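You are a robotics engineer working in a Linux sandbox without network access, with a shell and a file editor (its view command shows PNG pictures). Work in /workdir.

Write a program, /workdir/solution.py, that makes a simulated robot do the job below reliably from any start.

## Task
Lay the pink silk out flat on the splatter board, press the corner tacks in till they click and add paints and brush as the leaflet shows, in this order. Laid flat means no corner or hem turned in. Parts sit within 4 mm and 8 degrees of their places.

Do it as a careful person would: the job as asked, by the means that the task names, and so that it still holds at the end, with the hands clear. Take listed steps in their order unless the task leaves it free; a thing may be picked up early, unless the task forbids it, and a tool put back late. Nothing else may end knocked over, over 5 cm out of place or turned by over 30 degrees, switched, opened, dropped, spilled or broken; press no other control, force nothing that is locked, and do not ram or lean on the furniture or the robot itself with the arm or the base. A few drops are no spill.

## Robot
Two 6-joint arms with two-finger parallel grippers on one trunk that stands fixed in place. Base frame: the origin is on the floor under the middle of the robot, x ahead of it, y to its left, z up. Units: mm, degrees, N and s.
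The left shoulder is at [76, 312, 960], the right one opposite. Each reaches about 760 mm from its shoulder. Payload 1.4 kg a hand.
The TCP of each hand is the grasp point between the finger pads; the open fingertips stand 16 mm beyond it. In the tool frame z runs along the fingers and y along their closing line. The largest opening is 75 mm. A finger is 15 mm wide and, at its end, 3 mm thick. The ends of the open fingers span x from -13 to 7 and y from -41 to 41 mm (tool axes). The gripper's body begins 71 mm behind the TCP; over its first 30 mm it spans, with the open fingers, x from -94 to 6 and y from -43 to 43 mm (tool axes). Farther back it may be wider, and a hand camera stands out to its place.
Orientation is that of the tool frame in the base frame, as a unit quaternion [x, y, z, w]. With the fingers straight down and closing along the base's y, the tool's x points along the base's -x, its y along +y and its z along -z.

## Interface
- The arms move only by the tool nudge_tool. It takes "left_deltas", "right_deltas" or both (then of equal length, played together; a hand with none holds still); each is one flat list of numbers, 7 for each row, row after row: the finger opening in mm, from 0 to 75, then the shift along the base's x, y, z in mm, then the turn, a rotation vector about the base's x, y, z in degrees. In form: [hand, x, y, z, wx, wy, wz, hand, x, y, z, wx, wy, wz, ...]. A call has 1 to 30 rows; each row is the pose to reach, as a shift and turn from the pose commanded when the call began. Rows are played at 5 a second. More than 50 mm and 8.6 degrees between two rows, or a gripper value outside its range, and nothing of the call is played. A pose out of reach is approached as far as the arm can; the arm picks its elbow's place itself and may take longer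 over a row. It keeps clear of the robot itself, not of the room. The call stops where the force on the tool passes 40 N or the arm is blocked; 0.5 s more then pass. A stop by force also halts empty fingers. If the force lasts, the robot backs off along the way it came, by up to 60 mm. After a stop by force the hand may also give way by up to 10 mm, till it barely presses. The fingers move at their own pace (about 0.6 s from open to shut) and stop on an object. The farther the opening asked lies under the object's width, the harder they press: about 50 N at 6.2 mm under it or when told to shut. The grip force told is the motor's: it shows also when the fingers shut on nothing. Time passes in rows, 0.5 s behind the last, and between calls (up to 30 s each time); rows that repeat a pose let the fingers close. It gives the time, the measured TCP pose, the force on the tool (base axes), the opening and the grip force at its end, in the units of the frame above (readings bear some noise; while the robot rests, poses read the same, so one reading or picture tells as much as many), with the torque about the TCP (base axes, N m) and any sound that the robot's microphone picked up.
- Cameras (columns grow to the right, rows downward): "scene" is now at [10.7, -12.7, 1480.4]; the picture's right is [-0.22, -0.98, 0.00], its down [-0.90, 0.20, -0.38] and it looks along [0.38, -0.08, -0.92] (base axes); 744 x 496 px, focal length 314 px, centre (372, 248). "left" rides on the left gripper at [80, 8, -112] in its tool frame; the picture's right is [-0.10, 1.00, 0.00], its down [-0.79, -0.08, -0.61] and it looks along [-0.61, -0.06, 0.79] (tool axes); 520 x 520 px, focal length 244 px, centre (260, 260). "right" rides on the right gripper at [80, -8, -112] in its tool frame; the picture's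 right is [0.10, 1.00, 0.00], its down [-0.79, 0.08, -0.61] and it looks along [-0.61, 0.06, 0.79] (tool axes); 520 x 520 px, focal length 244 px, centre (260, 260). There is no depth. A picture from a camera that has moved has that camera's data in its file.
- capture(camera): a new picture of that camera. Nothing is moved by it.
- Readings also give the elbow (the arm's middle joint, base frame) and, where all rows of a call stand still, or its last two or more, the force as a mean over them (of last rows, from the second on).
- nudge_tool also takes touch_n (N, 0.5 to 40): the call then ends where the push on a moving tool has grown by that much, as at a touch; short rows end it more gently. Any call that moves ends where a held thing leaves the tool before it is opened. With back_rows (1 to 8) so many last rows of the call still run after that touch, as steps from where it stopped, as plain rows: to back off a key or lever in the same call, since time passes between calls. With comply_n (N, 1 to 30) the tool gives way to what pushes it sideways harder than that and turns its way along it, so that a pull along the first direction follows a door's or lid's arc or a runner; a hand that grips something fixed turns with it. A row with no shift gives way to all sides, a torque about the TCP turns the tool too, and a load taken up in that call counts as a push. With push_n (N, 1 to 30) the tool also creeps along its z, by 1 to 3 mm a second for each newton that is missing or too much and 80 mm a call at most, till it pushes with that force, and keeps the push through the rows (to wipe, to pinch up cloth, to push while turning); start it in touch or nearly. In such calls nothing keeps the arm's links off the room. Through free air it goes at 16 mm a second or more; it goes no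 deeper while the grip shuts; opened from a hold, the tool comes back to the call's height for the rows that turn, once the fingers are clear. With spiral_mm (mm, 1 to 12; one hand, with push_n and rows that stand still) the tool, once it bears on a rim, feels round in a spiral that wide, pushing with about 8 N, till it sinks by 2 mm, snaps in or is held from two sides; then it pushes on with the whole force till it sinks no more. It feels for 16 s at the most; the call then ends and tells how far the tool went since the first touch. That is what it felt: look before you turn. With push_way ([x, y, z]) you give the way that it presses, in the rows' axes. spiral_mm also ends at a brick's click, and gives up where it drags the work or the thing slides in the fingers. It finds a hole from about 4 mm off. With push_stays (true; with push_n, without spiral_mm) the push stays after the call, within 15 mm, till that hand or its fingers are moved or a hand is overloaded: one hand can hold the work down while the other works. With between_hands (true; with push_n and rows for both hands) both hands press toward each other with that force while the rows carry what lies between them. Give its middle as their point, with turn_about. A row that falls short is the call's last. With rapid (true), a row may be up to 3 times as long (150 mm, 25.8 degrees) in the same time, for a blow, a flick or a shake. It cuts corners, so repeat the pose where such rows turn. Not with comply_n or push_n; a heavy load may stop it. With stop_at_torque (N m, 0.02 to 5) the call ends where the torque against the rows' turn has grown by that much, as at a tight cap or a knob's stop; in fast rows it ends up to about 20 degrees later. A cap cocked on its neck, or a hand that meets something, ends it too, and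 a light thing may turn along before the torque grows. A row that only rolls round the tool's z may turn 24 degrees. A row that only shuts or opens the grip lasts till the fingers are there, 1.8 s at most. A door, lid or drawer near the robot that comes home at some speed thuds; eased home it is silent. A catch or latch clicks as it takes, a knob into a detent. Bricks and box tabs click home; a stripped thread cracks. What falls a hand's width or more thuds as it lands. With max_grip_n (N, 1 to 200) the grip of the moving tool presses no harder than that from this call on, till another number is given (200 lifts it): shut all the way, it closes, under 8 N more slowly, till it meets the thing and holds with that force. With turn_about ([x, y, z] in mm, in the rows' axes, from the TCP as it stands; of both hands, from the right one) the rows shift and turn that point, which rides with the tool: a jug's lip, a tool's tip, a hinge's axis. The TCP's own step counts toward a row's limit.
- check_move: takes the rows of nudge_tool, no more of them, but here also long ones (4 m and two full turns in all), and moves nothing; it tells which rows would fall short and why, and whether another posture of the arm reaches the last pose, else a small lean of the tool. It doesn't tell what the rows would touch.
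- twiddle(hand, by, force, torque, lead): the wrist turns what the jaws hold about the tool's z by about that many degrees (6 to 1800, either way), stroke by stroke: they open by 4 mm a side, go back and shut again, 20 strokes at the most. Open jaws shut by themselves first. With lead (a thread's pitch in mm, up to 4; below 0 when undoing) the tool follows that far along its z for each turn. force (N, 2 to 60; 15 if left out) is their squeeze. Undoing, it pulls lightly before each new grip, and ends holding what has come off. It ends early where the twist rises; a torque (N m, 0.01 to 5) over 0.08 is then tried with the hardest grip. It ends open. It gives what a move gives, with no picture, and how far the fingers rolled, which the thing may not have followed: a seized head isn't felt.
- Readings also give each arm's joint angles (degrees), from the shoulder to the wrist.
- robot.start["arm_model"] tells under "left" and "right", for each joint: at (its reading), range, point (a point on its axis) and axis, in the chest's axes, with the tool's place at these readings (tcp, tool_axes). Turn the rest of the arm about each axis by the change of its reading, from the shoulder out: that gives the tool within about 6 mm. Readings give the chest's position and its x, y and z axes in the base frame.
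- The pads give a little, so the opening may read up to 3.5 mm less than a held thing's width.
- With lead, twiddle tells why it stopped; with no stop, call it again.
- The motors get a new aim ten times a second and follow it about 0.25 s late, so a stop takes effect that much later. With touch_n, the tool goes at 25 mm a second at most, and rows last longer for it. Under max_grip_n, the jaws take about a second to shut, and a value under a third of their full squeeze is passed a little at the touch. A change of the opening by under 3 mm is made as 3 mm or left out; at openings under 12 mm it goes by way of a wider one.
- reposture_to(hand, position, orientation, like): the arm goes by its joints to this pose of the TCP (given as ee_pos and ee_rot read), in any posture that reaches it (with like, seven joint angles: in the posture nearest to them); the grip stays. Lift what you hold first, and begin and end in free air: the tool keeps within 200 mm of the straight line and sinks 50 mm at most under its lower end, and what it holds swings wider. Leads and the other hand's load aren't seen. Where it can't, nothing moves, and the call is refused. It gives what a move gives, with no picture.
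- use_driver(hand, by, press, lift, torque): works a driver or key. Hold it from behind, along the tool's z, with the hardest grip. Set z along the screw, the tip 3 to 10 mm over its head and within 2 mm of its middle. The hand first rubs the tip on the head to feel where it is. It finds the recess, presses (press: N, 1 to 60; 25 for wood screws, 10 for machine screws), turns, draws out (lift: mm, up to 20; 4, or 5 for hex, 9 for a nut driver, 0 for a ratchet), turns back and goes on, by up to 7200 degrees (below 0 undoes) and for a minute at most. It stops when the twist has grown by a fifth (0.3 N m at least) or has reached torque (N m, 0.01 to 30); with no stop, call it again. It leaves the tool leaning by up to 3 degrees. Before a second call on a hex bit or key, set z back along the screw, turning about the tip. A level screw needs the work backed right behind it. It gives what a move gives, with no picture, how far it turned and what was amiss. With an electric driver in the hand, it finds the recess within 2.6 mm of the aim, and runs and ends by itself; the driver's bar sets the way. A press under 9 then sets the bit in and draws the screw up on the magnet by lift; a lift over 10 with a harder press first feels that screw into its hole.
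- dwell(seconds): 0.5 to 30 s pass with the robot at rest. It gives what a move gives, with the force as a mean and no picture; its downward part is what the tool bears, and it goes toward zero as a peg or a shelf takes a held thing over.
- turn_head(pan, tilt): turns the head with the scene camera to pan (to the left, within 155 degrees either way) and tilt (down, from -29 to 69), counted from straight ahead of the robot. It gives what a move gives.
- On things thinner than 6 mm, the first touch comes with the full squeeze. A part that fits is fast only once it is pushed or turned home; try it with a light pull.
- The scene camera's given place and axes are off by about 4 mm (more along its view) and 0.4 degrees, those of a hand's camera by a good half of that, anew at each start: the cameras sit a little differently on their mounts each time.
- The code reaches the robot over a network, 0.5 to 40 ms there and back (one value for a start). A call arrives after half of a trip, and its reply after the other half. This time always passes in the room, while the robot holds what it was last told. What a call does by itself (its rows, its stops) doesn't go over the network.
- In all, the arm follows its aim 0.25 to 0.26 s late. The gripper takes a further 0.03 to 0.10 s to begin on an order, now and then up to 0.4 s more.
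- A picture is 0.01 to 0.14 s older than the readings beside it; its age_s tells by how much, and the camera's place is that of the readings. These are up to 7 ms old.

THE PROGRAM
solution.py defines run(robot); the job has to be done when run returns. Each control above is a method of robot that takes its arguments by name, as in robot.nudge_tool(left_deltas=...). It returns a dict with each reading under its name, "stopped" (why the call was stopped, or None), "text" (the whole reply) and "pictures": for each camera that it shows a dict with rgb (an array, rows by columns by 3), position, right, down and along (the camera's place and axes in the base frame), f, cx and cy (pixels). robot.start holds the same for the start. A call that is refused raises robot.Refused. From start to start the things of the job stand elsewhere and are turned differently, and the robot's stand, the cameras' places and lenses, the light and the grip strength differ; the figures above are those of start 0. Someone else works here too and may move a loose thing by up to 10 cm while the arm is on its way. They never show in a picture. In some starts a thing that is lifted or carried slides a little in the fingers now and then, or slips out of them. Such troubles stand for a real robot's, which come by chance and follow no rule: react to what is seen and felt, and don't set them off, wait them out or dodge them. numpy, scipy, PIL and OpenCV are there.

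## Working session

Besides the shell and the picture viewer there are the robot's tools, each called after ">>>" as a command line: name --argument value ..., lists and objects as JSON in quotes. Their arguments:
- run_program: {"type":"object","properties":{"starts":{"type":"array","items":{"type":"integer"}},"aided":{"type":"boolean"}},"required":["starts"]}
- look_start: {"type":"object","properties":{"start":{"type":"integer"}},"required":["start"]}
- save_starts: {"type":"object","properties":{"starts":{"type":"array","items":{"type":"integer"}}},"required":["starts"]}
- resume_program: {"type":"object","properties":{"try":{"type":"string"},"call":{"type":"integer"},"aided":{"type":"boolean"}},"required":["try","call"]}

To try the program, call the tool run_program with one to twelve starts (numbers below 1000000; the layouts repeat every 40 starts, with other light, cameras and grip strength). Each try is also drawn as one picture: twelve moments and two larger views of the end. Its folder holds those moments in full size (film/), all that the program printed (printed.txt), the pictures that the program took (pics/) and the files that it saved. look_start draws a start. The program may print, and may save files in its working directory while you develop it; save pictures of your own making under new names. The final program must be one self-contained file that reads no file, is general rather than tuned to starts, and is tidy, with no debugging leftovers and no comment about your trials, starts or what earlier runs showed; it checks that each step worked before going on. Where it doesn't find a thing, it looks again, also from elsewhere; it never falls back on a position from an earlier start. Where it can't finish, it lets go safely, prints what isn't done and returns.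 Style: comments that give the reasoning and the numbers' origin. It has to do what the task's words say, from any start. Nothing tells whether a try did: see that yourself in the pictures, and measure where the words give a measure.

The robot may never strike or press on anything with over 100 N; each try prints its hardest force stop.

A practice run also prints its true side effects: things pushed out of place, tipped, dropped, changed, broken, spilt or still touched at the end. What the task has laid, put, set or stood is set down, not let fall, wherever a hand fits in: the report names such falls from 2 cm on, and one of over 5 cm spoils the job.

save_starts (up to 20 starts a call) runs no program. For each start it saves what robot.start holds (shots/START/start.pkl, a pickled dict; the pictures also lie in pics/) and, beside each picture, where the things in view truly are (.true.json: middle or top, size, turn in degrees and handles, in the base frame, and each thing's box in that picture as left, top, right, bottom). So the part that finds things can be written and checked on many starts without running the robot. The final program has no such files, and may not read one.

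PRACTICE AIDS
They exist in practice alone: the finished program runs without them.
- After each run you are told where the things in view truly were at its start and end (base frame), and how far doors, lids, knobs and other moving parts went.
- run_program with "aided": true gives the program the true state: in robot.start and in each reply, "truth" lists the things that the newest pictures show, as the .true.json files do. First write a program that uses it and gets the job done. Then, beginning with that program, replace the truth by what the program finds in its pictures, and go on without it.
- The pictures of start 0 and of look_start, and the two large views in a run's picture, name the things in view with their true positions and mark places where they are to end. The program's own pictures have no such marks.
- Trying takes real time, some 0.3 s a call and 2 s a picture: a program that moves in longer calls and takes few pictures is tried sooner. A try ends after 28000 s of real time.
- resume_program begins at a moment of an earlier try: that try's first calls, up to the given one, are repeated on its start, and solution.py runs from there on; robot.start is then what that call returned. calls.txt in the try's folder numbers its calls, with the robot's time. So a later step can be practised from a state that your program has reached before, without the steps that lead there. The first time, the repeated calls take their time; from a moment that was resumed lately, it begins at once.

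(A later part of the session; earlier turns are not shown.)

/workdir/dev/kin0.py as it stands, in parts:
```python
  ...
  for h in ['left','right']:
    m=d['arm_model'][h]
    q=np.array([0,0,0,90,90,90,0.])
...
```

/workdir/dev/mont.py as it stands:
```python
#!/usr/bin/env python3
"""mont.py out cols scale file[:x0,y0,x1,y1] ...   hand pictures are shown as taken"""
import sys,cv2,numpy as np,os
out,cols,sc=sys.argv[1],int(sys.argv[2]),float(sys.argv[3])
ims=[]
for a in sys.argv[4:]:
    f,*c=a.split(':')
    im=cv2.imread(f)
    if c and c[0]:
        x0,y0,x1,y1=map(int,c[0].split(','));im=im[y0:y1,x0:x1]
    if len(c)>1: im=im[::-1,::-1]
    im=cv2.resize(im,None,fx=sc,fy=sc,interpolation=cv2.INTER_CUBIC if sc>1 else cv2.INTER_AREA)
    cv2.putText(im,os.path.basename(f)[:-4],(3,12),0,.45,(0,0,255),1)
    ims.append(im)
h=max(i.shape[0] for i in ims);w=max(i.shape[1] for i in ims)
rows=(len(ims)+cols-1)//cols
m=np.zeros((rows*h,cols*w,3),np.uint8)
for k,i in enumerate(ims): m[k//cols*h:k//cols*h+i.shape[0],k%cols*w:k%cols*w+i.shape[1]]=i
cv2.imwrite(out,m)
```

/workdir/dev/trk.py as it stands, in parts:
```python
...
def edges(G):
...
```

View /workdir/v/a.png

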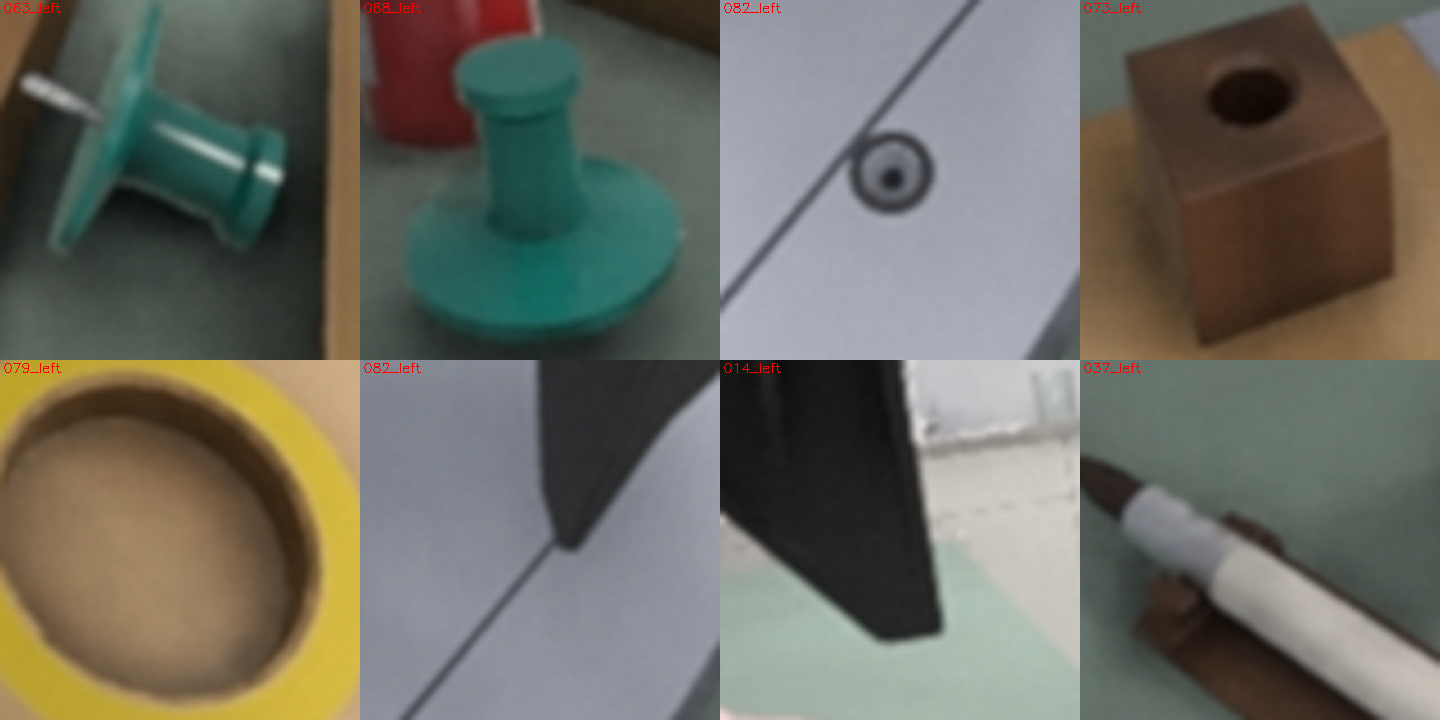

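```bash
cd /workdir; mkdir -p dev/src
cat > dev/build.sh <<'E'
#!/bin/bash
cd /workdir/dev; cat src/*.py > sol.py; python3 -c "import sol"
E
chmod +x dev/build.sh
cat > dev/src/10_geometry.py <<'E'
"""Set up the splatter board: silk, tacks, paints and brush, in that order.

All places are in the board's frame: origin in the middle of the drawn square,
x away from the robot, y toward the wooden strip, z up. Units: mm, degrees, N.
"""
import cv2
import numpy as np
from scipy.spatial.transform import Rotation

UP = np.array([0.0, 0.0, 1.0])
HANDS = ("left", "right")


class Trouble(Exception):
    """A step did not work out; whoever catches it tries again or gives up."""


# ---------------------------------------------------------------- geometry

def vec(*values):
    return np.array(values, float)


def norm(v):
    return np.linalg.norm(v, axis=-1)


def unit(v):
    return v / (norm(v)[..., None] + 1e-12)


def sin(degrees):
    return np.sin(np.radians(degrees))


def cos(degrees):
    return np.cos(np.radians(degrees))


def atan2(y, x):
    return np.degrees(np.arctan2(y, x))


def bearing(v):
    return atan2(v[..., 1], v[..., 0])


def angle_between(a, b):
    return np.degrees(np.arccos(np.clip((unit(a) * unit(b)).sum(-1), -1, 1)))


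def heading(degrees):
    """Level unit vectors with these bearings."""
    return np.stack([cos(degrees), sin(degrees), 0.0 * np.asarray(degrees)], -1)


def rot(axis, degrees):
    """Rotation matrices about "x", "y" or "z", for any array of angles."""
    k = "xyz".index(axis)
    i, j = (k + 1) % 3, (k + 2) % 3
    R = np.zeros(np.shape(degrees) + (3, 3))
    R[..., k, k] = 1
    R[..., i, i] = R[..., j, j] = cos(degrees)
    R[..., j, i] = sin(degrees)
    R[..., i, j] = -R[..., j, i]
    return R


def turn(rotvec):
    return Rotation.from_rotvec(rotvec, degrees=True).as_matrix()


def rotvec(R):
    return Rotation.from_matrix(R).as_rotvec(degrees=True)


def inverse(R):
    return np.swapaxes(R, -1, -2)


def apply(R, v):
    return (R @ np.asarray(v, float)[..., None])[..., 0]


def frame_about(axis):
    """Some rotation matrix whose z is this axis."""
    x = unit(np.cross(np.eye(3)[np.argmin(abs(axis))], axis))
    return np.column_stack([x, np.cross(axis, x), axis])


def grid(*ranges):
    """All combinations of the values, one in each row."""
    return np.stack(np.meshgrid(*ranges, indexing="ij"), -1).reshape(-1, len(ranges)).astype(float)


def tool(yaw=0.0, lean=0.0, roll=0.0):
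    """Fingers down, leaning toward the bearing `yaw` and rolled about themselves."""
    return rot("z", yaw) @ rot("y", -np.asarray(lean)) @ rot("z", roll) @ FINGERS_DOWN


# -------------------------------------------------------------- kinematics
# Link sizes are those of robot.start["arm_model"]. Both arms are alike when
# the joints are counted as: swing, shoulder, elbow, wrist pitch, wrist yaw, roll.

FINGERS_DOWN = np.diag([-1.0, 1.0, -1.0])
ARM_BASE = {"left": vec(60, 300, 960), "right": vec(60, -300, 960)}
SHOULDER_OUT, UPPER_ARM, FOREARM, WRIST_LINK = 20.0, 264.0, 252.24, 74.0
FOREARM_KINK = 13.76
WRIST_TO_TCP = vec(44, 0, 166.3)
# The elbow's low end is not its stop: nearly stretched, the arm cannot be steered.
JOINT_LOW = vec(-120, -60, 24, -88, -88, -118)
JOINT_HIGH = vec(120, 118, 165, 88, 88, 118)


def link_angles(q):
    """Forward lean from the upright of upper arm, forearm and wrist link."""
    return q[..., 1], q[..., 1] + q[..., 2] - FOREARM_KINK, q[..., 1] + q[..., 2] + q[..., 3]


def forward(q):
    """TCP pose, from the arm's base, for joint angles (..., 6)."""
    a, b, c = link_angles(q)
    out = SHOULDER_OUT + UPPER_ARM * sin(a) + FOREARM * sin(b) + WRIST_LINK * sin(c)
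    up = UPPER_ARM * cos(a) + FOREARM * cos(b) + WRIST_LINK * cos(c)
    wrist = np.stack([out * cos(q[..., 0]), out * sin(q[..., 0]), up], -1)
    R = rot("z", q[..., 0]) @ rot("y", c - 180) @ rot("x", q[..., 4]) @ rot("z", q[..., 5]) @ FINGERS_DOWN
    return wrist + R @ WRIST_TO_TCP, R


def backward(p, R):
    """Joint angles for TCP poses, elbow up. Out of reach, the elbow is under its limit."""
    wrist = p - R @ WRIST_TO_TCP
    swing = bearing(wrist)
    M = rot("z", -swing) @ R @ FINGERS_DOWN
    pitch = atan2(M[..., 0, 2], M[..., 2, 2]) + 180
    yaw = np.degrees(np.arcsin(np.clip(-M[..., 1, 2], -1, 1)))
    out = norm(wrist[..., :2]) - SHOULDER_OUT - WRIST_LINK * sin(pitch)
    up = wrist[..., 2] - WRIST_LINK * cos(pitch)
    spread = (out ** 2 + up ** 2 - UPPER_ARM ** 2 - FOREARM ** 2) / (2 * UPPER_ARM * FOREARM)
    bend = np.degrees(np.arccos(np.clip(spread, -1, 1)))
    shoulder = atan2(out, up) - atan2(FOREARM * sin(bend), UPPER_ARM + FOREARM * cos(bend))
    elbow = bend + FOREARM_KINK
    return np.stack([swing, shoulder, elbow, pitch - shoulder - elbow, yaw, atan2(M[..., 1, 0], M[..., 1, 1])], -1)


def joint_room(q):
    """Degrees left to the nearest joint limit."""
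    return np.minimum(q - JOINT_LOW, JOINT_HIGH - q).min(-1)


def gravity_load(q):
    """Rough share of the arm's weight that bends each joint: its lever, scaled to about 1."""
    a, b, c = link_angles(q)
    hand = (WRIST_LINK + 60 * cos(q[..., 4])) * sin(c)
    fore = FOREARM * sin(b) + hand / 2
    return np.stack([0 * a, (1.3 * UPPER_ARM * sin(a) + fore) / 500, fore / 250, hand / 100, sin(q[..., 4]), 0 * a], -1)


E
cat > dev/src/20_board.py <<'E'
# --------------------------------------------------------------- the board
# Its measures come from close pictures of it; they are good to about 0.3 mm.

TABLE = -20.0
BOARD_HALF, STRIP_END, OUTLINE = 153.6, 238.3, 124.1
HOLES = {(i, j): vec(130.0 * i, 94.4 * j, 0) for i in (-1, 1) for j in (-1, 1)}
HOLE_MARK, RING = 5.3, 25.6
# The leaflet puts each pot into the ring of its colour.
WELLS = {colour: vec(-118.0 + 57.6 * k, 196.7, 0) for k, colour in enumerate(("yellow", "black", "blue", "red"))}
HOLDER, HOLDER_HALF = vec(118.0, 196.7, 30.0), 16.0
PAINT = {"table": (150, 175, 160), "board": (186, 195, 213), "wood": (217, 182, 135), "yellow": (235, 205, 50),
         "black": (60, 60, 62), "blue": (70, 110, 215), "red": (215, 60, 60)}


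def sample(image, uv):
    """Bilinear samples at pixel places (..., n, 2); zero outside the picture."""
    flat = uv.reshape(-1, uv.shape[-2], 2).astype(np.float32)
    values = cv2.remap(image, flat[..., 0], flat[..., 1], cv2.INTER_LINEAR)
    return values.reshape(uv.shape[:-1] + image.shape[2:])


def blur(image, sigma):
    return cv2.GaussianBlur(image.astype(np.float32), (0, 0), sigma)


def grow(mask, pixels):
    disc = cv2.getStructuringElement(cv2.MORPH_ELLIPSE, (2 * pixels + 1,) * 2)
    return cv2.dilate(mask.astype(np.uint8), disc) > 0


def shrink(mask, pixels):
    return ~grow(~mask, pixels)


def blobs(mask, least):
    """The mask's connected pieces of at least so many pixels, largest first."""
    count, labels, stats, _ = cv2.connectedComponentsWithStats(mask.astype(np.uint8))
    order = sorted(range(1, count), key=lambda k: -stats[k, 4])
    return [labels == k for k in order if stats[k, 4] >= least]


def pixels_of(mask):
    return np.argwhere(mask)[:, ::-1].astype(float)


class View:
    """A picture with its camera's pose; `free` marks the pixels that no hand covers."""

    def __init__(self, picture, position=None, axes=None):
        self.rgb = np.asarray(picture["rgb"])
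        self.smooth = blur(self.rgb, 0.7)
        self.f = picture["f"]
        self.centre = vec(picture["cx"], picture["cy"]) - 0.5
        if position is None:
            position = vec(*picture["position"])
            axes = turn(rotvec(np.column_stack([picture[k] for k in ("right", "down", "along")])))
        self.p, self.R = position, axes
        self.free = np.ones(self.rgb.shape[:2], np.float32)

    def project(self, points, R=None):
        local = (points - self.p) @ (self.R if R is None else R)
        return local[..., :2] / np.maximum(local[..., 2:], 1.0) * self.f + self.centre

    def rays(self, uv):
        flat = (uv - self.centre) / self.f
        return unit(np.concatenate([flat, np.ones_like(flat[..., :1])], -1) @ self.R.T)

    def on_level(self, uv, z):
        """Where the pixels' rays meet the level z; rays that rise end far away."""
        d = self.rays(uv)
        return self.p + d * (z - self.p[2]) / np.minimum(d[..., 2:], -1e-3)

    def sees(self, points):
        return sample(self.free, self.project(np.atleast_2d(points))) > 0.99

    def shift(self, change):
        self.p, self.R = self.p + change[:3], turn(change[3:]) @ self.R

    def outline_of(self, points):
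        """Mask of the convex body that these points span."""
        mask = np.zeros(self.free.shape, np.uint8)
        ahead = points[(points - self.p) @ self.R[:, 2] > 5]
        if len(ahead) > 2:
            uv = np.clip(self.project(ahead), -2e4, 2e4)
            cv2.fillConvexPoly(mask, cv2.convexHull(np.round(uv).astype(np.int32)), 1)
        return mask > 0

    def hide(self, points, margin):
        self.free[grow(self.outline_of(points), margin)] = 0


def board_edges():
    """Rows of: point, direction across the edge, RGB weights of the step there, 1 for a thin dark line."""
    rows, grey = [], (0.58, 0.58, 0.58)
    # Board to table loses mostly blue, board to wood gains red as well, wood to table loses red.
    off_board, onto_wood, off_wood = (-0.45, 0, -0.9), (0.4, 0, -0.9), (-1, 0, 0)

    def line(a, b, across, weights, thin=0):
        for p in np.linspace(a, b, int(norm(vec(*a) - b) / 7.5))[1:-1]:
            rows.append([*p, 0, *across, 0, *weights, thin])

    def circle(centre, radius, weights, count):
        for d in heading(np.arange(count) * 360 / count):
            rows.append([*(centre + radius * d), *d, *weights, 0])

    h, s, o = BOARD_HALF, STRIP_END, OUTLINE
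    for k in (-1, 1):
        line((k * o, -o), (k * o, o), (1, 0), grey, 1)
        line((-o, k * o), (o, k * o), (0, 1), grey, 1)
        line((k * h, -h), (k * h, h), (k, 0), off_board)
        line((k * h, h), (k * h, s), (k, 0), off_wood)
    line((-h, -h), (h, -h), (0, -1), off_board)
    line((-h, h), (h, h), (0, 1), onto_wood)
    line((-h, s), (h, s), (0, 1), off_wood)
    for hole in HOLES.values():
        circle(hole, HOLE_MARK, grey, 12)
    for colour, well in WELLS.items():
        circle(well, RING, unit(vec(*PAINT["wood"]) - PAINT[colour]), 24)
    return np.array(rows, float)


def board_colours(points):
    """The colour to be expected at these places on and around the empty board."""
    x, y = points[..., 0], points[..., 1]
    colours = np.zeros(x.shape + (3,), np.float32) + np.float32(PAINT["table"])
    on_board = (abs(x) < BOARD_HALF) & (y > -BOARD_HALF) & (y < STRIP_END)
    colours[on_board] = PAINT["board"]
    colours[on_board & (y > BOARD_HALF)] = PAINT["wood"]
    for colour, well in WELLS.items():
        colours[abs(np.hypot(x - well[0], y - well[1]) - RING + 3) < 3] = PAINT[colour]
    return colours


BOARD_EDGES = board_edges()
# Red against blue, green against both, and a little brightness: hue tells the
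# materials apart whatever the light is.
OPPONENT = np.float32([[1, 0, -1], [-1.5, 3, -1.5], [0.15, 0.15, 0.15]]).T


def search_board(view):
    """Rough board pose in the view's own frame, by correlating a plan view with the board's colours."""
    step, best = 4.0, (-1.0, None, None)
    xs, ys = np.arange(-172, 173, step), np.arange(-172, 260, step)
    pattern = blur(board_colours(grid(xs, ys).reshape(len(xs), len(ys), 2)), 0.8) @ OPPONENT
    across, along = np.arange(-50, 1000, step), np.arange(-800, 800, step)
    colours = view.smooth @ OPPONENT
    for z in (720, 760, 800):  # usual heights of a work table
        plan = grid(across, along, [z]).reshape(len(across), len(along), 3)
        for yaw in range(-42, 43, 6):
            R = rot("z", yaw)
            score = cv2.matchTemplate(sample(colours, view.project(plan @ R.T)), pattern, cv2.TM_CCOEFF_NORMED)
            i, j = np.unravel_index(score.argmax(), score.shape)
            if score[i, j] > best[0]:
                best = (score[i, j], R @ vec(across[i] - xs[0], along[j] - ys[0], z), R)
    return best[1:]


def aim_at_board(view):
    """Turn a view that may be 8 degrees off until the board's colours lie where they belong."""
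    points = grid(np.arange(-174, 175, 10), np.arange(-174, 262, 10), [0])
    rings = [well + (RING - 3) * heading(np.arange(0, 360, 18)) for well in WELLS.values()]
    points = np.vstack([points[abs(points).max(1) > OUTLINE]] + rings)
    wanted, colours = board_colours(points) @ OPPONENT, blur(view.rgb, 2) @ OPPONENT
    for steps in (np.arange(-8, 9, 2), np.arange(-2, 3) * 0.7):
        turns = grid(steps, steps, steps)
        uv = view.project(points, turn(turns) @ view.R)
        seen = (sample(view.free, uv) > 0.99)[..., None]
        a, b = ((c - (c * seen).sum(1, keepdims=True) / (seen.sum(1, keepdims=True) + 1e-6)) * seen
                for c in (sample(colours, uv), wanted))
        score = (a * b).sum((1, 2)) / np.sqrt((a * a).sum((1, 2)) * (b * b).sum((1, 2)) + 1)
        view.R = turn(turns[score.argmax()]) @ view.R


def find_edges(view, edges, reach):
    """Seek each edge within `reach` pixels. Gives its points, picture normals, offsets and the number in sight."""
    points, across = edges[:, :3], edges[:, 3:6]
    uv = view.project(points)
    normal = unit((view.project(points + 0.1 * np.cross(across, UP)) - uv)[:, ::-1] * (1, -1))
    zoom = ((view.project(points + 0.1 * across) - uv) * normal).sum(1) * 10
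    normal *= np.sign(zoom)[:, None]
    steps = np.arange(-reach - 2, reach + 2.01, 0.5)
    path = uv[:, None] + steps[:, None] * normal[:, None]
    level = (sample(view.smooth, path) * edges[:, None, 6:9]).sum(-1)
    before, after = level[:, :-8], level[:, 8:]
    dip = 0.3 * np.minimum(before, after) + 0.35 * (before + after) - level[:, 4:-4]
    strength = np.where(edges[:, 9:] > 0, dip, level[:, 6:-2] - level[:, 2:-6])
    steps = steps[4:-4]
    k = np.clip((strength * (1 - 0.4 * (steps / reach) ** 2)).argmax(1), 1, len(steps) - 2)
    a, b, c = (strength[np.arange(len(k)), k + d] for d in (-1, 0, 1))
    offset = steps[k] + 0.5 * np.clip(0.5 * (a - c) / np.minimum(a - 2 * b + c, -1e-6), -1, 1)
    # Seen flatter than 5 mm a pixel, neighbouring edges run together; 8 grey levels is well over the grain.
    seen = (sample(view.free, path).min(1) > 0.99) & (abs(zoom) > 0.2)
    found = seen & (b > 8)
    return points[found], normal[found], offset[found], seen.sum()


def track_board(view, covariance, edges):
    """Fit the view's pose to the board's edges, from a guess with that covariance.

    Gives what the edges say about the pose change d, as (A, b) with A d = b at
    unit noise. If they don't fit, it gives None and the view stays as it was.
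    """
    start, prior, change = (view.p, view.R), np.linalg.inv(covariance), np.zeros(6)
    unsure = np.sqrt(np.trace(covariance[3:, 3:])) > 0.6 or np.sqrt(np.trace(covariance[:3, :3])) > 4
    for reach in (10, 6, 3, 2) if unsure else (6, 3, 2):
        points, normal, offset, seen = find_edges(view, edges, reach)
        if len(points) < 25:
            break
        target = view.project(points) + offset[:, None] * normal
        for _ in range(5):
            uv = view.project(points)
            miss = ((target - uv) * normal).sum(1)
            moved = [view.project(points - d[:3], turn(d[3:]) @ view.R) for d in np.eye(6) * 0.01]
            J = ((np.array(moved) - uv) * normal).sum(-1).T * 100
            # Each point counts as 1.2 px unsure, four times its scatter, as errors along an edge go together.
            weight = 1 / np.sqrt(1 + (miss * 5 / reach) ** 2) / 1.2
            A, b = J * weight[:, None], miss * weight
            step = np.linalg.solve(A.T @ A + prior, A.T @ b - prior @ change)
            change += step
            view.shift(step)
    else:
        if (abs(miss) < 1).sum() > max(25, 0.5 * seen):
            Q, root = np.linalg.qr(A)
            return root, Q.T @ (b - A @ step)
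    view.p, view.R = start
    return None


E
cat > dev/src/40_arm.py <<'E'
# ---------------------------------------------------------------- the arms

# The hand cameras' nominal mounts (place and rotation vector in the tool frame).
CAMERA_MOUNT = {"left": (vec(80, 8, -112), vec(-28.46, -31.36, 91.77)),
                "right": (vec(80, -8, -112), vec(-30.58, -27.73, 81.12))}
FINGERTIP, WIDE_OPEN = 16.0, 75.0

# The motors' readings are off by joint zeros, sag under weight, play in the
# gears and the seat of the arm and of the hand. These are fitted to pictures
# of the board; below are their usual values and how far they stray.
ZERO, SAG, PLAY, SEAT, SEAT_TURN, HAND, HAND_TURN = (
    slice(0, 6), slice(6, 12), slice(12, 18), slice(18, 21), slice(21, 24), slice(24, 27), slice(27, 30))
ERROR_USUAL = np.r_[np.zeros(6), 0, 0.8, 0.7, 0.3, -0.3, 0, -0.14, -0.07, -0.08, -0.04, -0.05, -0.05,
                    np.zeros(3), 0, -0.8, 0, np.zeros(6)]
ERROR_SPREAD = np.r_[0.7, 1, 1.5, 3, 1, 2, 0.01, 0.5, 0.5, 0.3, 0.3, 0.01, [0.04] * 6,
                     15, 6, 6, 0.4, 0.5, 0.01, [0.7] * 3, [0.25] * 3]
# What that model leaves unexplained at any one pose: 0.5 mm and 0.1 degrees, with some to spare.
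POSE_NOISE = np.diag([0.7] * 3 + [0.12] * 3) ** 2
# A joint comes to rest this far short of its command (degrees), by friction.
FRICTION = vec(0.22, 0.6, 0.55, 0.35, 0.3, 0.4)


def hand_hulls(opening):
    """Corner points (tool frame) of the hand's convex parts: two fingers, slide and wrist."""
    hulls = []
    for side in (-1, 1):
        y = opening / 2
        hulls.append(np.vstack([grid((-4, 7), (side * y, side * (y + 3.5)), [FINGERTIP]),
                                grid((-42, 7), (side * y, side * (y + 13)), [-30]),
                                grid((-88, 7), (side * y, side * (y + 26)), (-66, -82))]))
    return hulls + [grid((-94, 7), (-50, 50), (-68, -104)), grid((-80, -10), (-36, 36), (-100, -200))]


def find_fingertip(view, near):
    """The pixel of a dark fingertip's very end, which points up in the picture; None on a dark ground."""
    u, v = np.round(near).astype(int)
    patch = cv2.resize(view.rgb[v - 16:v + 24, u - 22:u + 22].mean(2).astype(np.float32), None, fx=4, fy=4)
    dark, light = np.percentile(patch, (4, 60))
    pieces = blobs(patch < (dark + light) / 2, 400)
    if light - dark < 50 or len(pieces) != 1 or pieces[0][0].any():
        return None
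    points = pixels_of(pieces[0])
    top = points[:, 1].min()
    end = points[points[:, 1] < top + 20, 0]
    return vec(u - 22.375 + end.mean() / 4, v - 16.5 + top / 4) if np.ptp(end) < 50 else None


class Link:
    """The robot, with its newest readings."""

    def __init__(self, robot):
        self.robot = robot
        self.reply = robot.start

    def call(self, name, **arguments):
        try:
            self.reply = getattr(self.robot, name)(**arguments)
        except self.robot.Refused as refusal:
            raise Trouble(f"{name} was refused: {refusal}") from refusal
        return self.reply

    def picture(self, camera):
        return self.robot.capture(camera=camera)["pictures"][camera]

    def play(self, paths, **options):
        """Run paths {arm: joint rows} of equal length together. True if nothing cut them short."""
        for first in range(0, len(next(iter(paths.values()))), 30):
            orders = {arm.name + "_deltas": arm.order(path[first:first + 30]) for arm, path in paths.items()}
            reply = self.call("nudge_tool", **orders, **options)
            whole = not reply["stopped"] and "out of reach" not in reply["text"]
            for arm in paths:
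                arm.take_note(whole and "push_n" not in options)
            if not whole:
                return False
        return True


class Arm:
    """One arm, steered by where its hand truly is in the board's frame."""

    def __init__(self, link, name):
        self.link, self.name = link, name
        self.base, self.axes = ARM_BASE[name], np.eye(3)
        self.errors, self.covariance = ERROR_USUAL.copy(), np.diag(ERROR_SPREAD ** 2)
        self.sightings, self.tips = [], []
        self.mount, self.mount_axes = CAMERA_MOUNT[name][0], turn(CAMERA_MOUNT[name][1])
        self.opening = WIDE_OPEN
        self.q = self.read_joints()
        self.command = self.q.copy()
        self.way = np.zeros(6)      # which way each joint was last driven, -1 to 1
        self.slack = np.zeros(6)    # on which side of its play each joint rests
        self.droop = np.zeros(6)    # command minus reading that is not friction
        self.friction = FRICTION.copy()
        self.local = np.zeros(3)    # what the last picture added to the model, good near there
        self.touching = False

    def read_joints(self):
        """From the pose reading, which is finer than the rounded joint angles."""
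        reply = self.link.reply
        return backward(reply[self.name + "_ee_pos"] - ARM_BASE[self.name],
                        Rotation.from_quat(reply[self.name + "_ee_rot"]).as_matrix())

    @property
    def width(self):
        return self.link.reply[self.name + "_gripper_width"]

    @property
    def force(self):
        return self.axes @ self.link.reply[self.name + "_ft_force"]

    def model(self, q, slack, e):
        p, R = forward(q + e[..., ZERO] + e[..., SAG] * gravity_load(q) + e[..., PLAY] * slack)
        seat = self.axes @ turn(e[..., SEAT_TURN])
        return (self.base + e[..., SEAT] + apply(seat, p + apply(R, e[..., HAND])),
                seat @ R @ turn(e[..., HAND_TURN]))

    def pose(self, q=None):
        """True TCP pose, now or at other joint readings."""
        p, R = self.model(self.q if q is None else q, self.slack, self.errors)
        return p + self.local, R

    def joints(self, p, R):
        """Joint readings at which the TCP truly has these poses."""
        e = self.errors
        unseat = inverse(self.axes @ turn(e[SEAT_TURN]))
        R = unseat @ R @ inverse(turn(e[HAND_TURN]))
        q = backward(apply(unseat, p - self.local - self.base - e[SEAT]) - R @ e[HAND], R) - e[ZERO]
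        q = q - e[SAG] * gravity_load(q - e[SAG] * gravity_load(q)) - e[PLAY] * self.slack
        # A joint that turns back has to cross its play first.
        return q - e[PLAY] * (np.clip(self.slack + (q - self.q) / 0.1, -1, 1) - self.slack)

    # ---- seeing

    def camera(self, q, slack, e):
        p, R = self.model(q, slack, e)
        return p + R @ self.mount, R @ self.mount_axes

    def camera_slopes(self, q, slack):
        """Camera poses at n readings, and their change with each error of the model (n, 6, errors)."""
        nudged = self.errors + np.vstack([0 * self.errors, np.eye(len(self.errors)) * 0.01])
        p, R = self.camera(q[:, None], slack[:, None], nudged)
        turned = rotvec((R[:, 1:] @ inverse(R[:, :1])).reshape(-1, 3, 3)).reshape(len(q), -1, 3)
        return p[:, 0], R[:, 0], inverse(np.concatenate([p[:, 1:] - p[:, :1], turned], -1)) * 100

    def refit(self):
        """Fit the arm's errors to all sightings of the board so far."""
        q, slack, seen_p, seen_R, A, b = (np.array(column) for column in zip(*self.sightings))
        prior = np.diag(ERROR_SPREAD ** -2.0)
        for sweep in range(3):
            p, R, slopes = self.camera_slopes(q, slack)
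            miss = b - apply(A, np.hstack([p - seen_p, rotvec(R @ inverse(seen_R))]))
            # After the first sweep, a sighting that disagrees with the rest loses its say.
            weight = 1 / np.sqrt(1 + (norm(miss) / 5) ** 2 * (sweep > 0))
            J = (A @ slopes * weight[:, None, None]).reshape(-1, len(prior))
            self.covariance = np.linalg.inv(J.T @ J + prior)
            pull = J.T @ (miss * weight[:, None]).ravel() - prior @ (self.errors - ERROR_USUAL)
            self.errors = self.errors + self.covariance @ pull

    def fit_mount(self, picture):
        """Find the camera's seat on the hand from where it sees the open fingertips."""
        view = View(picture, CAMERA_MOUNT[self.name][0], self.mount_axes)
        ends = grid([6.3], (-self.width / 2 - 1.8, self.width / 2 + 1.8), [FINGERTIP])
        found = [find_fingertip(view, uv) for uv in view.project(ends)]
        if all(uv is not None for uv in found):
            across = [np.eye(3) - np.outer(d, d) for d in view.rays(np.array(found))]
            self.tips.append(np.linalg.solve(sum(across), sum(M @ end for M, end in zip(across, ends))))
            self.mount = np.median(self.tips, 0)

    def look(self, edges=BOARD_EDGES, covers=()):
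        """A picture with its true pose. The board, where it shows, corrects the arm's model."""
        picture = self.link.picture(self.name)
        if self.width > 70 and len(self.tips) < 7:
            self.fit_mount(picture)
        (p,), (R,), (slopes,) = self.camera_slopes(self.q[None], self.slack[None])
        view = View(picture, p, R)
        tcp, axes = self.model(self.q, self.slack, self.errors)
        for hull in hand_hulls(self.width):
            view.hide(tcp + hull @ axes.T, 2 if self.tips else 8)
        bare = view.free.copy()
        for hull in covers:
            view.hide(hull, 2)
        # A hand that bears on something is bent by it; such a picture says little about the free arm.
        noise = POSE_NOISE * (9 if self.touching else 1)
        covariance = slopes @ self.covariance @ slopes.T + noise
        if len(self.sightings) < 2:
            aim_at_board(view)
        fit = track_board(view, covariance, edges)
        if fit is None:
            view.p, view.R = p + self.local, R
        else:
            A, b = fit
            soften = np.linalg.inv(np.linalg.cholesky(np.eye(6) + A @ noise @ A.T))
            self.sightings.append((self.q, self.slack, view.p, view.R, soften @ A, soften @ b))
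            self.refit()
            seen = view.p - view.R @ self.mount_axes.T @ self.mount
            self.local = seen - self.model(self.q, self.slack, self.errors)[0]
        view.free = bare
        return view

    # ---- moving

    def order(self, path):
        """Rows for nudge_tool; each joint is led by its friction, so that it ends where it should."""
        p0, R0 = forward(self.command)
        last, rows = self.q, []
        for q in path:
            self.way = np.clip(self.way + (q - last) / 0.05, -1, 1)
            self.command, last = q + self.droop + self.friction * self.way, q
            p, R = forward(self.command)
            rows += [self.opening, *(p - p0), *rotvec(R @ R0.T)]
        return [float(value) for value in rows]

    def take_note(self, as_ordered):
        """After a move, learn from how far each joint trails its command."""
        q = self.read_joints()
        moved, self.q = q - self.q, q
        far = abs(moved) > 1
        self.slack = np.where(far, self.way, np.clip(self.slack + moved / 0.12, -1, 1))
        self.local = self.local * np.exp(-abs(moved).max() / 25)
        if not as_ordered:
            # A call that is cut short leaves the command about where the arm is.
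            self.command = q + self.droop
        elif not self.touching:
            trail = self.command - q - self.droop
            driven = (abs(self.way) > 0.9) & (abs(moved) > 0.1)
            surprise = np.where(driven, trail - self.friction * self.way,
                                trail - np.clip(trail, -self.friction, self.friction))
            self.droop = self.droop + 0.8 * surprise
            self.friction = np.clip(self.friction + 0.1 * surprise * self.way * driven, FRICTION / 2, FRICTION * 2)

    def line(self, p, R=None, step=30.0, start=None):
        """Joint rows along a straight line to a pose, `step` mm apart."""
        p0, R0 = start or self.pose()
        w = np.zeros(3) if R is None else rotvec(R @ R0.T)
        count = int(max(norm(p - p0) / step, norm(w) / min(6.0, step / 2))) + 1
        t = np.arange(1, count + 1)[:, None] / count
        return self.joints(p0 + t * (p - p0), turn(t * w) @ R0)

    def follow(self, path, **options):
        if joint_room(path).min() < min(0.0, joint_room(self.q)) - 1:
            raise Trouble(f"out of the {self.name} arm's reach")
        return self.link.play({self: path}, **options)

    def move(self, p, R=None, step=30.0, **options):
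        return self.follow(self.line(p, R, step), **options)

    def settle(self, p, R, within=0.7):
        """Creep up on a pose until the readings say that it is reached."""
        for _ in range(4):
            if norm(self.pose()[0] - p) < within:
                break
            self.move(p, R)

    def grip(self, opening, **options):
        """Work the fingers while the arm keeps its command."""
        self.opening = opening
        self.link.call("nudge_tool", **{self.name + "_deltas": [float(opening)] + [0.0] * 6}, **options)
        self.q = self.read_joints()


E
cat > dev/src/60_job.py <<'E'
# ----------------------------------------------------------------- the job

# Joint angles at which an arm waits: drawn in, high, and swung out of the head camera's way.
PARKED = {"left": vec(55, 0, 100, 75, 0, 0), "right": vec(-55, 0, 100, 75, 0, 0)}


def joint_line(a, b):
    """Rows from a to b in joint space, short enough for nudge_tool and eased at both ends."""
    p, R = forward(np.linspace(a, b, 21))
    pace = max(norm(np.diff(p, axis=0)).max() / 42, norm(rotvec(R[1:] @ inverse(R[:-1]))).max() / 6.3)
    return np.linspace(a, b, int(20 * pace) + 2)[1:]


class Job:
    def __init__(self, robot):
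        self.link = Link(robot)
        self.arms = {name: Arm(self.link, name) for name in HANDS}
        self.left, self.right = self.arms["left"], self.arms["right"]

    def find_board(self):
        for arm in self.arms.values():
            arm.follow(joint_line(arm.q, PARKED[arm.name]))
        for pan, tilt in ((0, 58), (-20, 52), (20, 52)):
            self.link.call("turn_head", pan=pan, tilt=tilt)
            view = View(self.link.picture("scene"))
            p, R = view.p, view.R
            origin, axes = search_board(view)
            view.p, view.R = axes.T @ (p - origin), axes.T @ R
            if track_board(view, np.diag([40, 40, 30, 0.3, 0.3, 4.0]) ** 2, BOARD_EDGES):
                break
        else:
            raise Trouble("the splatter board is not to be seen")
        self.head = (view.p, view.R)
        axes = rot("z", rotvec(view.R @ R.T)[2])
        for arm in self.arms.values():
            arm.base, arm.axes = view.p + axes @ (arm.base - p), axes

    def calibrate(self, arm):
        side = 1 if arm.name == "left" else -1
        for aim, height, yaw, lean, roll in (((-20, 60), 170, 0, 5, 0), ((0, 120), 130, 25, 20, -40), ((-40, 0), 120, -30, 15, 50),
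                                 ((20, 60), 110, 0, 40, 0), ((-60, 100), 110, -60, 25, 20), ((-60, -40), 110, 60, 25, -20)):
            aim = vec(*aim, 0)
            for more in range(0, 50, 5):
                R = rot("z", bearing(aim - arm.base)) @ rot("y", -more) @ tool(side * yaw, lean, side * roll)
                sight = R @ unit(vec(-0.35, 0, 0.94))
                eye = R @ arm.mount
                q = arm.joints(aim + sight * (height + eye[2]) / sight[2] - eye, R)
                if joint_room(q) > 5:
                    arm.follow(joint_line(arm.q, q))
                    arm.look()
                    break
E
cat > dev/rec.py <<'E'
"""Recorder for practice runs: wraps the robot, logs to out.txt, pickles views."""
import sys,pickle,time,traceback,numpy as np
np.set_printoptions(precision=1,suppress=True,linewidth=200)
import sol
class Rec:
    def __init__(s,robot):
        s._r=robot;s.start=robot.start;s.Refused=robot.Refused;s.n=0;s.truth=robot.start.get('truth');s.f=open('replies.pkl','wb');s.t=0
        pickle.dump((0,'start',{},robot.start),s.f)
    def __getattr__(s,name):
        def f(**kw):
            s.n+=1
            r=getattr(s._r,name)(**kw);s.truth=r.get('truth',s.truth);s.t=r.get('t',s.t)
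            pickle.dump((s.n,name,kw,r),s.f);s.f.flush()
            if name!='check_move':
                odd=[l for l in r['text'].split('\n') if not l.startswith(('t:','left_','right_','chest','head','taken','left joints','right joints'))]
                if odd or r['stopped']: print(f'  [{s.n}]',r['stopped'],'|'.join(odd)[:260])
            return r
        return f
def start(robot):
    global R
    sys.stdout=open('out.txt','w',buffering=1);R=Rec(robot)
    sol.log=lambda *a:print(f'[{R.n} {R.t:.0f}s]',*[round(float(x),2) if isinstance(x,(float,np.floating)) else x for x in a])
    vf=open('views.pkl','wb');look=sol.Arm.look
    def lk(s,*a,**k):
        n=len(s.sightings);v=look(s,*a,**k);v.n=R.n
        pickle.dump(dict(n=R.n,cam=s.name,p=v.p,R=v.R,free=np.packbits(v.free>0),tcp=s.pose(),width=s.width,board=len(s.sightings)>n,local=s.local,truth=R.truth),vf);vf.flush();return v
    sol.Arm.look=lk
    return R
def load(f):
    f=open(f,'rb');o=[]
    while 1:
        try:o.append(pickle.load(f))
        except Exception: return o
def views(d):
    rep={r[0]:r[3] for r in load(d+'/replies.pkl')};o={}
    for x in load(d+'/views.pkl'):
        v=sol.View(rep[x['n']]['pictures'][x['cam']],x['p'],x['R']);v.free=np.unpackbits(x['free'])[:v.free.size].reshape(v.free.shape).astype('f4');v.x=x;v.n=x['n'];o[x['n']]=v
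    return o
E
dev/build.sh; cat > dev/t1.py <<'E'
from rec import *
from sol import *
for d,B in [('005_start2',[400,10,760]),('005_start13',[450,-90,760]),('005_start35',[350,-40,760]),('006_start27',[400,-90,760]),('006_start22',[450,-40,760])]:
    for l in [l for l in pickle.load(open(f'runs/{d}/log.pkl','rb')) if l['cam']=='scene'][-2:]:
        t=time.time();view=View(l['pic']);p,R=view.p,view.R
        origin, axes = search_board(view)
        view.p, view.R = axes.T @ (p - origin), axes.T @ R
        ok=track_board(view, np.diag([40, 40, 30, 0.3, 0.3, 4.0]) ** 2, BOARD_EDGES)
        print(d,origin-B,rotvec(axes),ok is not None,p-R@view.R.T@view.p-B,rotvec(view.R@R.T)*10,round(time.time()-t,1))
E
python3 dev/t1.py
```

```text
005_start2 [-6. -2.  0.] [0. 0. 0.] True [-10.2  -2.7  10.5] [ 0.1 -0.8 -0.6] 0.6
005_start2 [-2.  6.  0.] [0. 0. 0.] True [-9.1  0.8 11. ] [-0.9 -1.2 -0.1] 0.6
005_start13 [4. 2. 0.] [0. 0. 0.] True [2.1 0.6 2.9] [ 0.1 -0.  -0.2] 0.5
005_start13 [ 0. -2.  0.] [0. 0. 0.] True [ 0.2 -2.2  0.1] [-0.4 -0.2 -0.5] 0.5
005_start35 [0. 4. 0.] [0. 0. 0.] True [-2.7  3.4  5.7] [-1.  -0.2  1.6] 0.5
005_start35 [4. 4. 0.] [0. 0. 0.] True [0.  1.  6.1] [-1.5  0.4  2.3] 0.5
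006_start27 [2. 2. 0.] [0. 0. 0.] True [-3.9  3.2 12.3] [ 0.4  0.1 -4. ] 0.5
006_start27 [2. 2. 0.] [0. 0. 0.] True [-4.2  2.3 13.1] [ 0.7  0.1 -4.1] 0.5
006_start22 [4. 0. 0.] [0. 0. 0.] True [2.9 0.1 5.3] [-0.5  0.8  0.5] 0.5
006_start22 [4. 4. 0.] [0. 0. 0.] True [2.7 2.2 6.1] [-0.5  0.5  0.2] 0.5
```

```bash
cd /workdir; sed -i 's/15, 6, 6, 0.4, 0.5, 0.01/17, 8, 10, 0.4, 0.5, 0.01/' dev/src/40_arm.py; dev/build.sh; cat > solution.py <<'E'
import sys; sys.path.insert(0,'/workdir/dev')
import rec,sol
from sol import *
def run(robot):
    robot=rec.start(robot);log=sol.log
    silk=lambda:[t for t in robot.truth if t['name']=='pink silk'][0]
    B=np.array(silk()['centre'])+[37,301,3]
    j=Job(robot);j.find_board();log('base',j.left.base-(ARM_BASE['left']-B))
    for a in (j.left,j.right):
        j.calibrate(a);log(a.name,len(a.sightings),a.errors,a.local,'\n',np.array(a.tips).tolist())
        if a is j.left:a.follow(joint_line(a.q,PARKED[a.name]))
    a=j.right
    def show(t):
        a.look();j.link.picture('scene');s=silk();log(t,a.pose()[0],a.width,a.force,(np.array(s['own_corners'])-B).tolist(),s['lies_open'])
    c=np.array(silk()['own_corners'][3])-B
    yaw=-85;c=c+heading(yaw)*30;c[2]=TABLE
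    R=tool(yaw)
    a.follow(joint_line(a.q,a.joints(c+UP*120,R)))
    show('above')
    a.opening=36;a.move(c+UP*35,R);a.settle(c+UP*35,R);show('near')
    a.touching=True
    for z in(20,16,13,10):
        a.move(c+UP*z,R,step=5);log(z,a.pose()[0]-c,a.force)
    a.grip(0);show('pinch')
    a.move(c+UP*60,R,step=15);a.touching=False;show('lift')
    a.move(vec(-60,-80,50),R,step=20);show('drag')
    a.move(vec(-60,20,40),tool(-60),step=20);show('drag')
    a.move(vec(-80,80,30),tool(-40),step=20);show('drag')
    a.move(vec(-80,80,18),tool(-40),step=20);a.grip(40);a.move(vec(-80,80,80));show('released')
    a.follow(joint_line(a.q,PARKED[a.name]));show('end')
E
```

```text
(no output)
```

>>> run_program --starts '[1]' --aided true

```text
start 1: the program ran to its end; ended at 70 s after 66 calls; force stops 0; side effects: none; picture: runs/007_start1/film.png
truly, at the start (base frame, mm): pink silk middle [413.0, -391.0, 757.0], its own corners [[439.0, -329.0, 740.0], [452.0, -459.0, 740.0], [343.0, -491.0, 740.0], [347.0, -278.0, 742.0]], 43% lying open; splatter board top [450.0, -90.0, 760.0], turned -90.0 degrees; red paint pot middle [544.0, 197.0, 760.0], turned -78.0 degrees; blue paint pot middle [614.0, 269.0, 760.0], turned -70.0 degrees; black paint pot middle [479.0, 217.0, 760.0], turned -177.0 degrees; yellow paint pot middle [549.0, 267.0, 760.0], turned -92.0 degrees; white splatter brush middle [426.0, 385.0, 754.0], turned -94.0 degrees; silk tack middle [621.0, 368.0, 759.0], turned -79.0 degrees; silk tack middle [451.0, 283.0, 759.0], turned 42.0 degrees; silk tack middle [288.0, 192.0, 764.0], turned 179.0 degrees; silk tack middle [289.0, 370.0, 759.0], turned -43.0 degrees; brush rest middle [420.0, 386.0, 747.0], turned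 -94.0 degrees; tack block middle [331.0, 252.0, 749.0], turned -87.0 degrees
truly, at the end (base frame, mm): pink silk middle [404.0, -124.0, 766.0], its own corners [[468.0, -165.0, 760.0], [486.0, -259.0, 760.0], [260.0, -173.0, 740.0], [353.0, 29.0, 760.0]], 71% lying open; splatter board top [450.0, -90.0, 760.0], turned -90.0 degrees; red paint pot middle [544.0, 197.0, 760.0], turned -78.0 degrees; blue paint pot middle [614.0, 269.0, 760.0], turned -70.0 degrees; black paint pot middle [479.0, 217.0, 760.0], turned -177.0 degrees; yellow paint pot middle [549.0, 267.0, 760.0], turned -92.0 degrees; white splatter brush middle [426.0, 385.0, 754.0], turned -94.0 degrees; silk tack middle [621.0, 368.0, 759.0], turned -79.0 degrees; silk tack middle [451.0, 283.0, 759.0], turned 42.0 degrees; silk tack middle [288.0, 192.0, 764.0], turned 179.0 degrees; silk tack middle [289.0, 370.0, 759.0], turned -43.0 degrees; brush rest middle [420.0, 386.0, 747.0], turned -94.0 degrees; tack block middle [331.0, 252.0, 749.0], turned -87.0 degrees
```

```bash
cd /workdir; cut -c1-330 runs/007_start1/out.txt | sed -E 's/([0-9]\.[0-9])[0-9]+/\1/g'; P=runs/007_start1/pics; dev/mont.py v/a.png 5 0.8 $(ls $P/*right.png | tail -9 | sed 's/$/:70,0,450,340:r/'); dev/mont.py v/b.png 5 1 $(ls $P/*scene.png | tail -9 | sed 's/$/:300,170,600,380/')
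```

```text
[4 7s] base [ 3.2 -3.8 -4.7]
[16 22s] left 6 [ -0.4  -0.4  -0.   -2.6   1.7  -3.7   0.    0.4   0.7   0.4  -0.5   0.   -0.1  -0.1  -0.1  -0.   -0.   -0.1 -10.8  -2.4   5.5  -0.2  -0.5  -0.   -0.4   0.3  -0.3  -0.1  -0.    0. ] [-0.   0.4  0.3] 
 [[78.9, 9.7, -113.4], [78.9, 9.7, -113.4], [78.9, 9.7, -113.4], [78.8, 9.7, -113.5], [78.8, 9.7, -113.3]]
[29 45s] right 6 [ 0.5 -0.4 -0.4  0.6 -1.5 -2.5  0.   0.5  0.7  0.3 -0.4  0.  -0.1 -0.1 -0.1 -0.  -0.  -0.1  0.9  3.6  3.6  0.1 -0.3  0.  -0.3  0.3  0.1  0.   0.1  0. ] [ 0.5 -0.3  0.3] 
 [[80.4, -8.0, -109.1], [80.6, -8.0, -109.3]]
[32 48s] above [-103.4 -217.5   99.1] 75.0 [ 1.   0.8 -0.4] [[-11.0, -239.0, -20.0], [2.0, -369.0, -20.0], [-107.0, -401.0, -20.0], [-103.0, -188.0, -18.0]] 0.4
[39 52s] near [-100.4 -217.9   14.5] 35.9 [-0.6 -0.7  1. ] [[-11.0, -239.0, -20.0], [2.0, -369.0, -20.0], [-107.0, -401.0, -20.0], [-103.0, -188.0, -18.0]] 0.4
[40 53s] 20 [-0.2  0.3 20.4] [ 0.8 -0.1 -0.1]
[41 54s] 16 [-0.6 -0.2 17.2] [-0.6  0.1  2.4]
[42 54s] 13 [-0.4 -0.  16.8] [-0.6 -1.6  5. ]
[43 55s] 10 [-0.5  0.3 16.5] [-1.7 -1.8  8.3]
[46 56s] pinch [-100.4 -216.4   -3.1] 1.5 [-1.6 -0.4  8. ] [[-1.0, -228.0, -20.0], [8.0, -371.0, -11.0], [-118.0, -394.0, -20.0], [-104.0, -198.0, -3.0]] 0.4
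[49 58s] lift [ -99.9 -218.1   39.2] 1.5 [ 0.1  0.3 -0.7] [[30.0, -224.0, -20.0], [8.0, -372.0, -7.0], [-122.0, -390.0, -20.0], [-105.0, -200.0, 41.0]] 0.4
[52 60s] drag [-62.6 -79.6  50. ] 1.5 [-2.9 -0.7  0.4] [[82.0, -196.0, -20.0], [23.0, -339.0, -19.0], [-198.0, -225.0, -19.0], [-67.0, -61.0, 51.0]] 0.6
[55 61s] drag [-58.   18.8  40.1] 1.5 [-1.7 -1.2  0.5] [[25.0, -156.0, 0.0], [29.0, -244.0, -19.0], [-183.0, -133.0, -17.0], [-73.0, 33.0, 40.0]] 0.6
[58 63s] drag [-79.1  79.   30.8] 1.5 [-2.9 -3.   0.6] [[21.0, -91.0, 0.0], [31.0, -178.0, -19.0], [-186.0, -82.0, -20.0], [-95.0, 94.0, 28.0]] 0.6
[63 66s] released [-81.1  80.8  78.5] 39.5 [-1.1 -1.1 -0.1] [[18.0, -75.0, 0.0], [36.0, -169.0, 0.0], [-190.0, -83.0, -20.0], [-97.0, 119.0, 0.0]] 0.7
[66 70s] end [-246.6 -408.8  235.4] 39.5 [ 0.3  0.5 -0.4] [[18.0, -75.0, 0.0], [36.0, -169.0, 0.0], [-190.0, -83.0, -20.0], [-97.0, 119.0, 0.0]] 0.7
```

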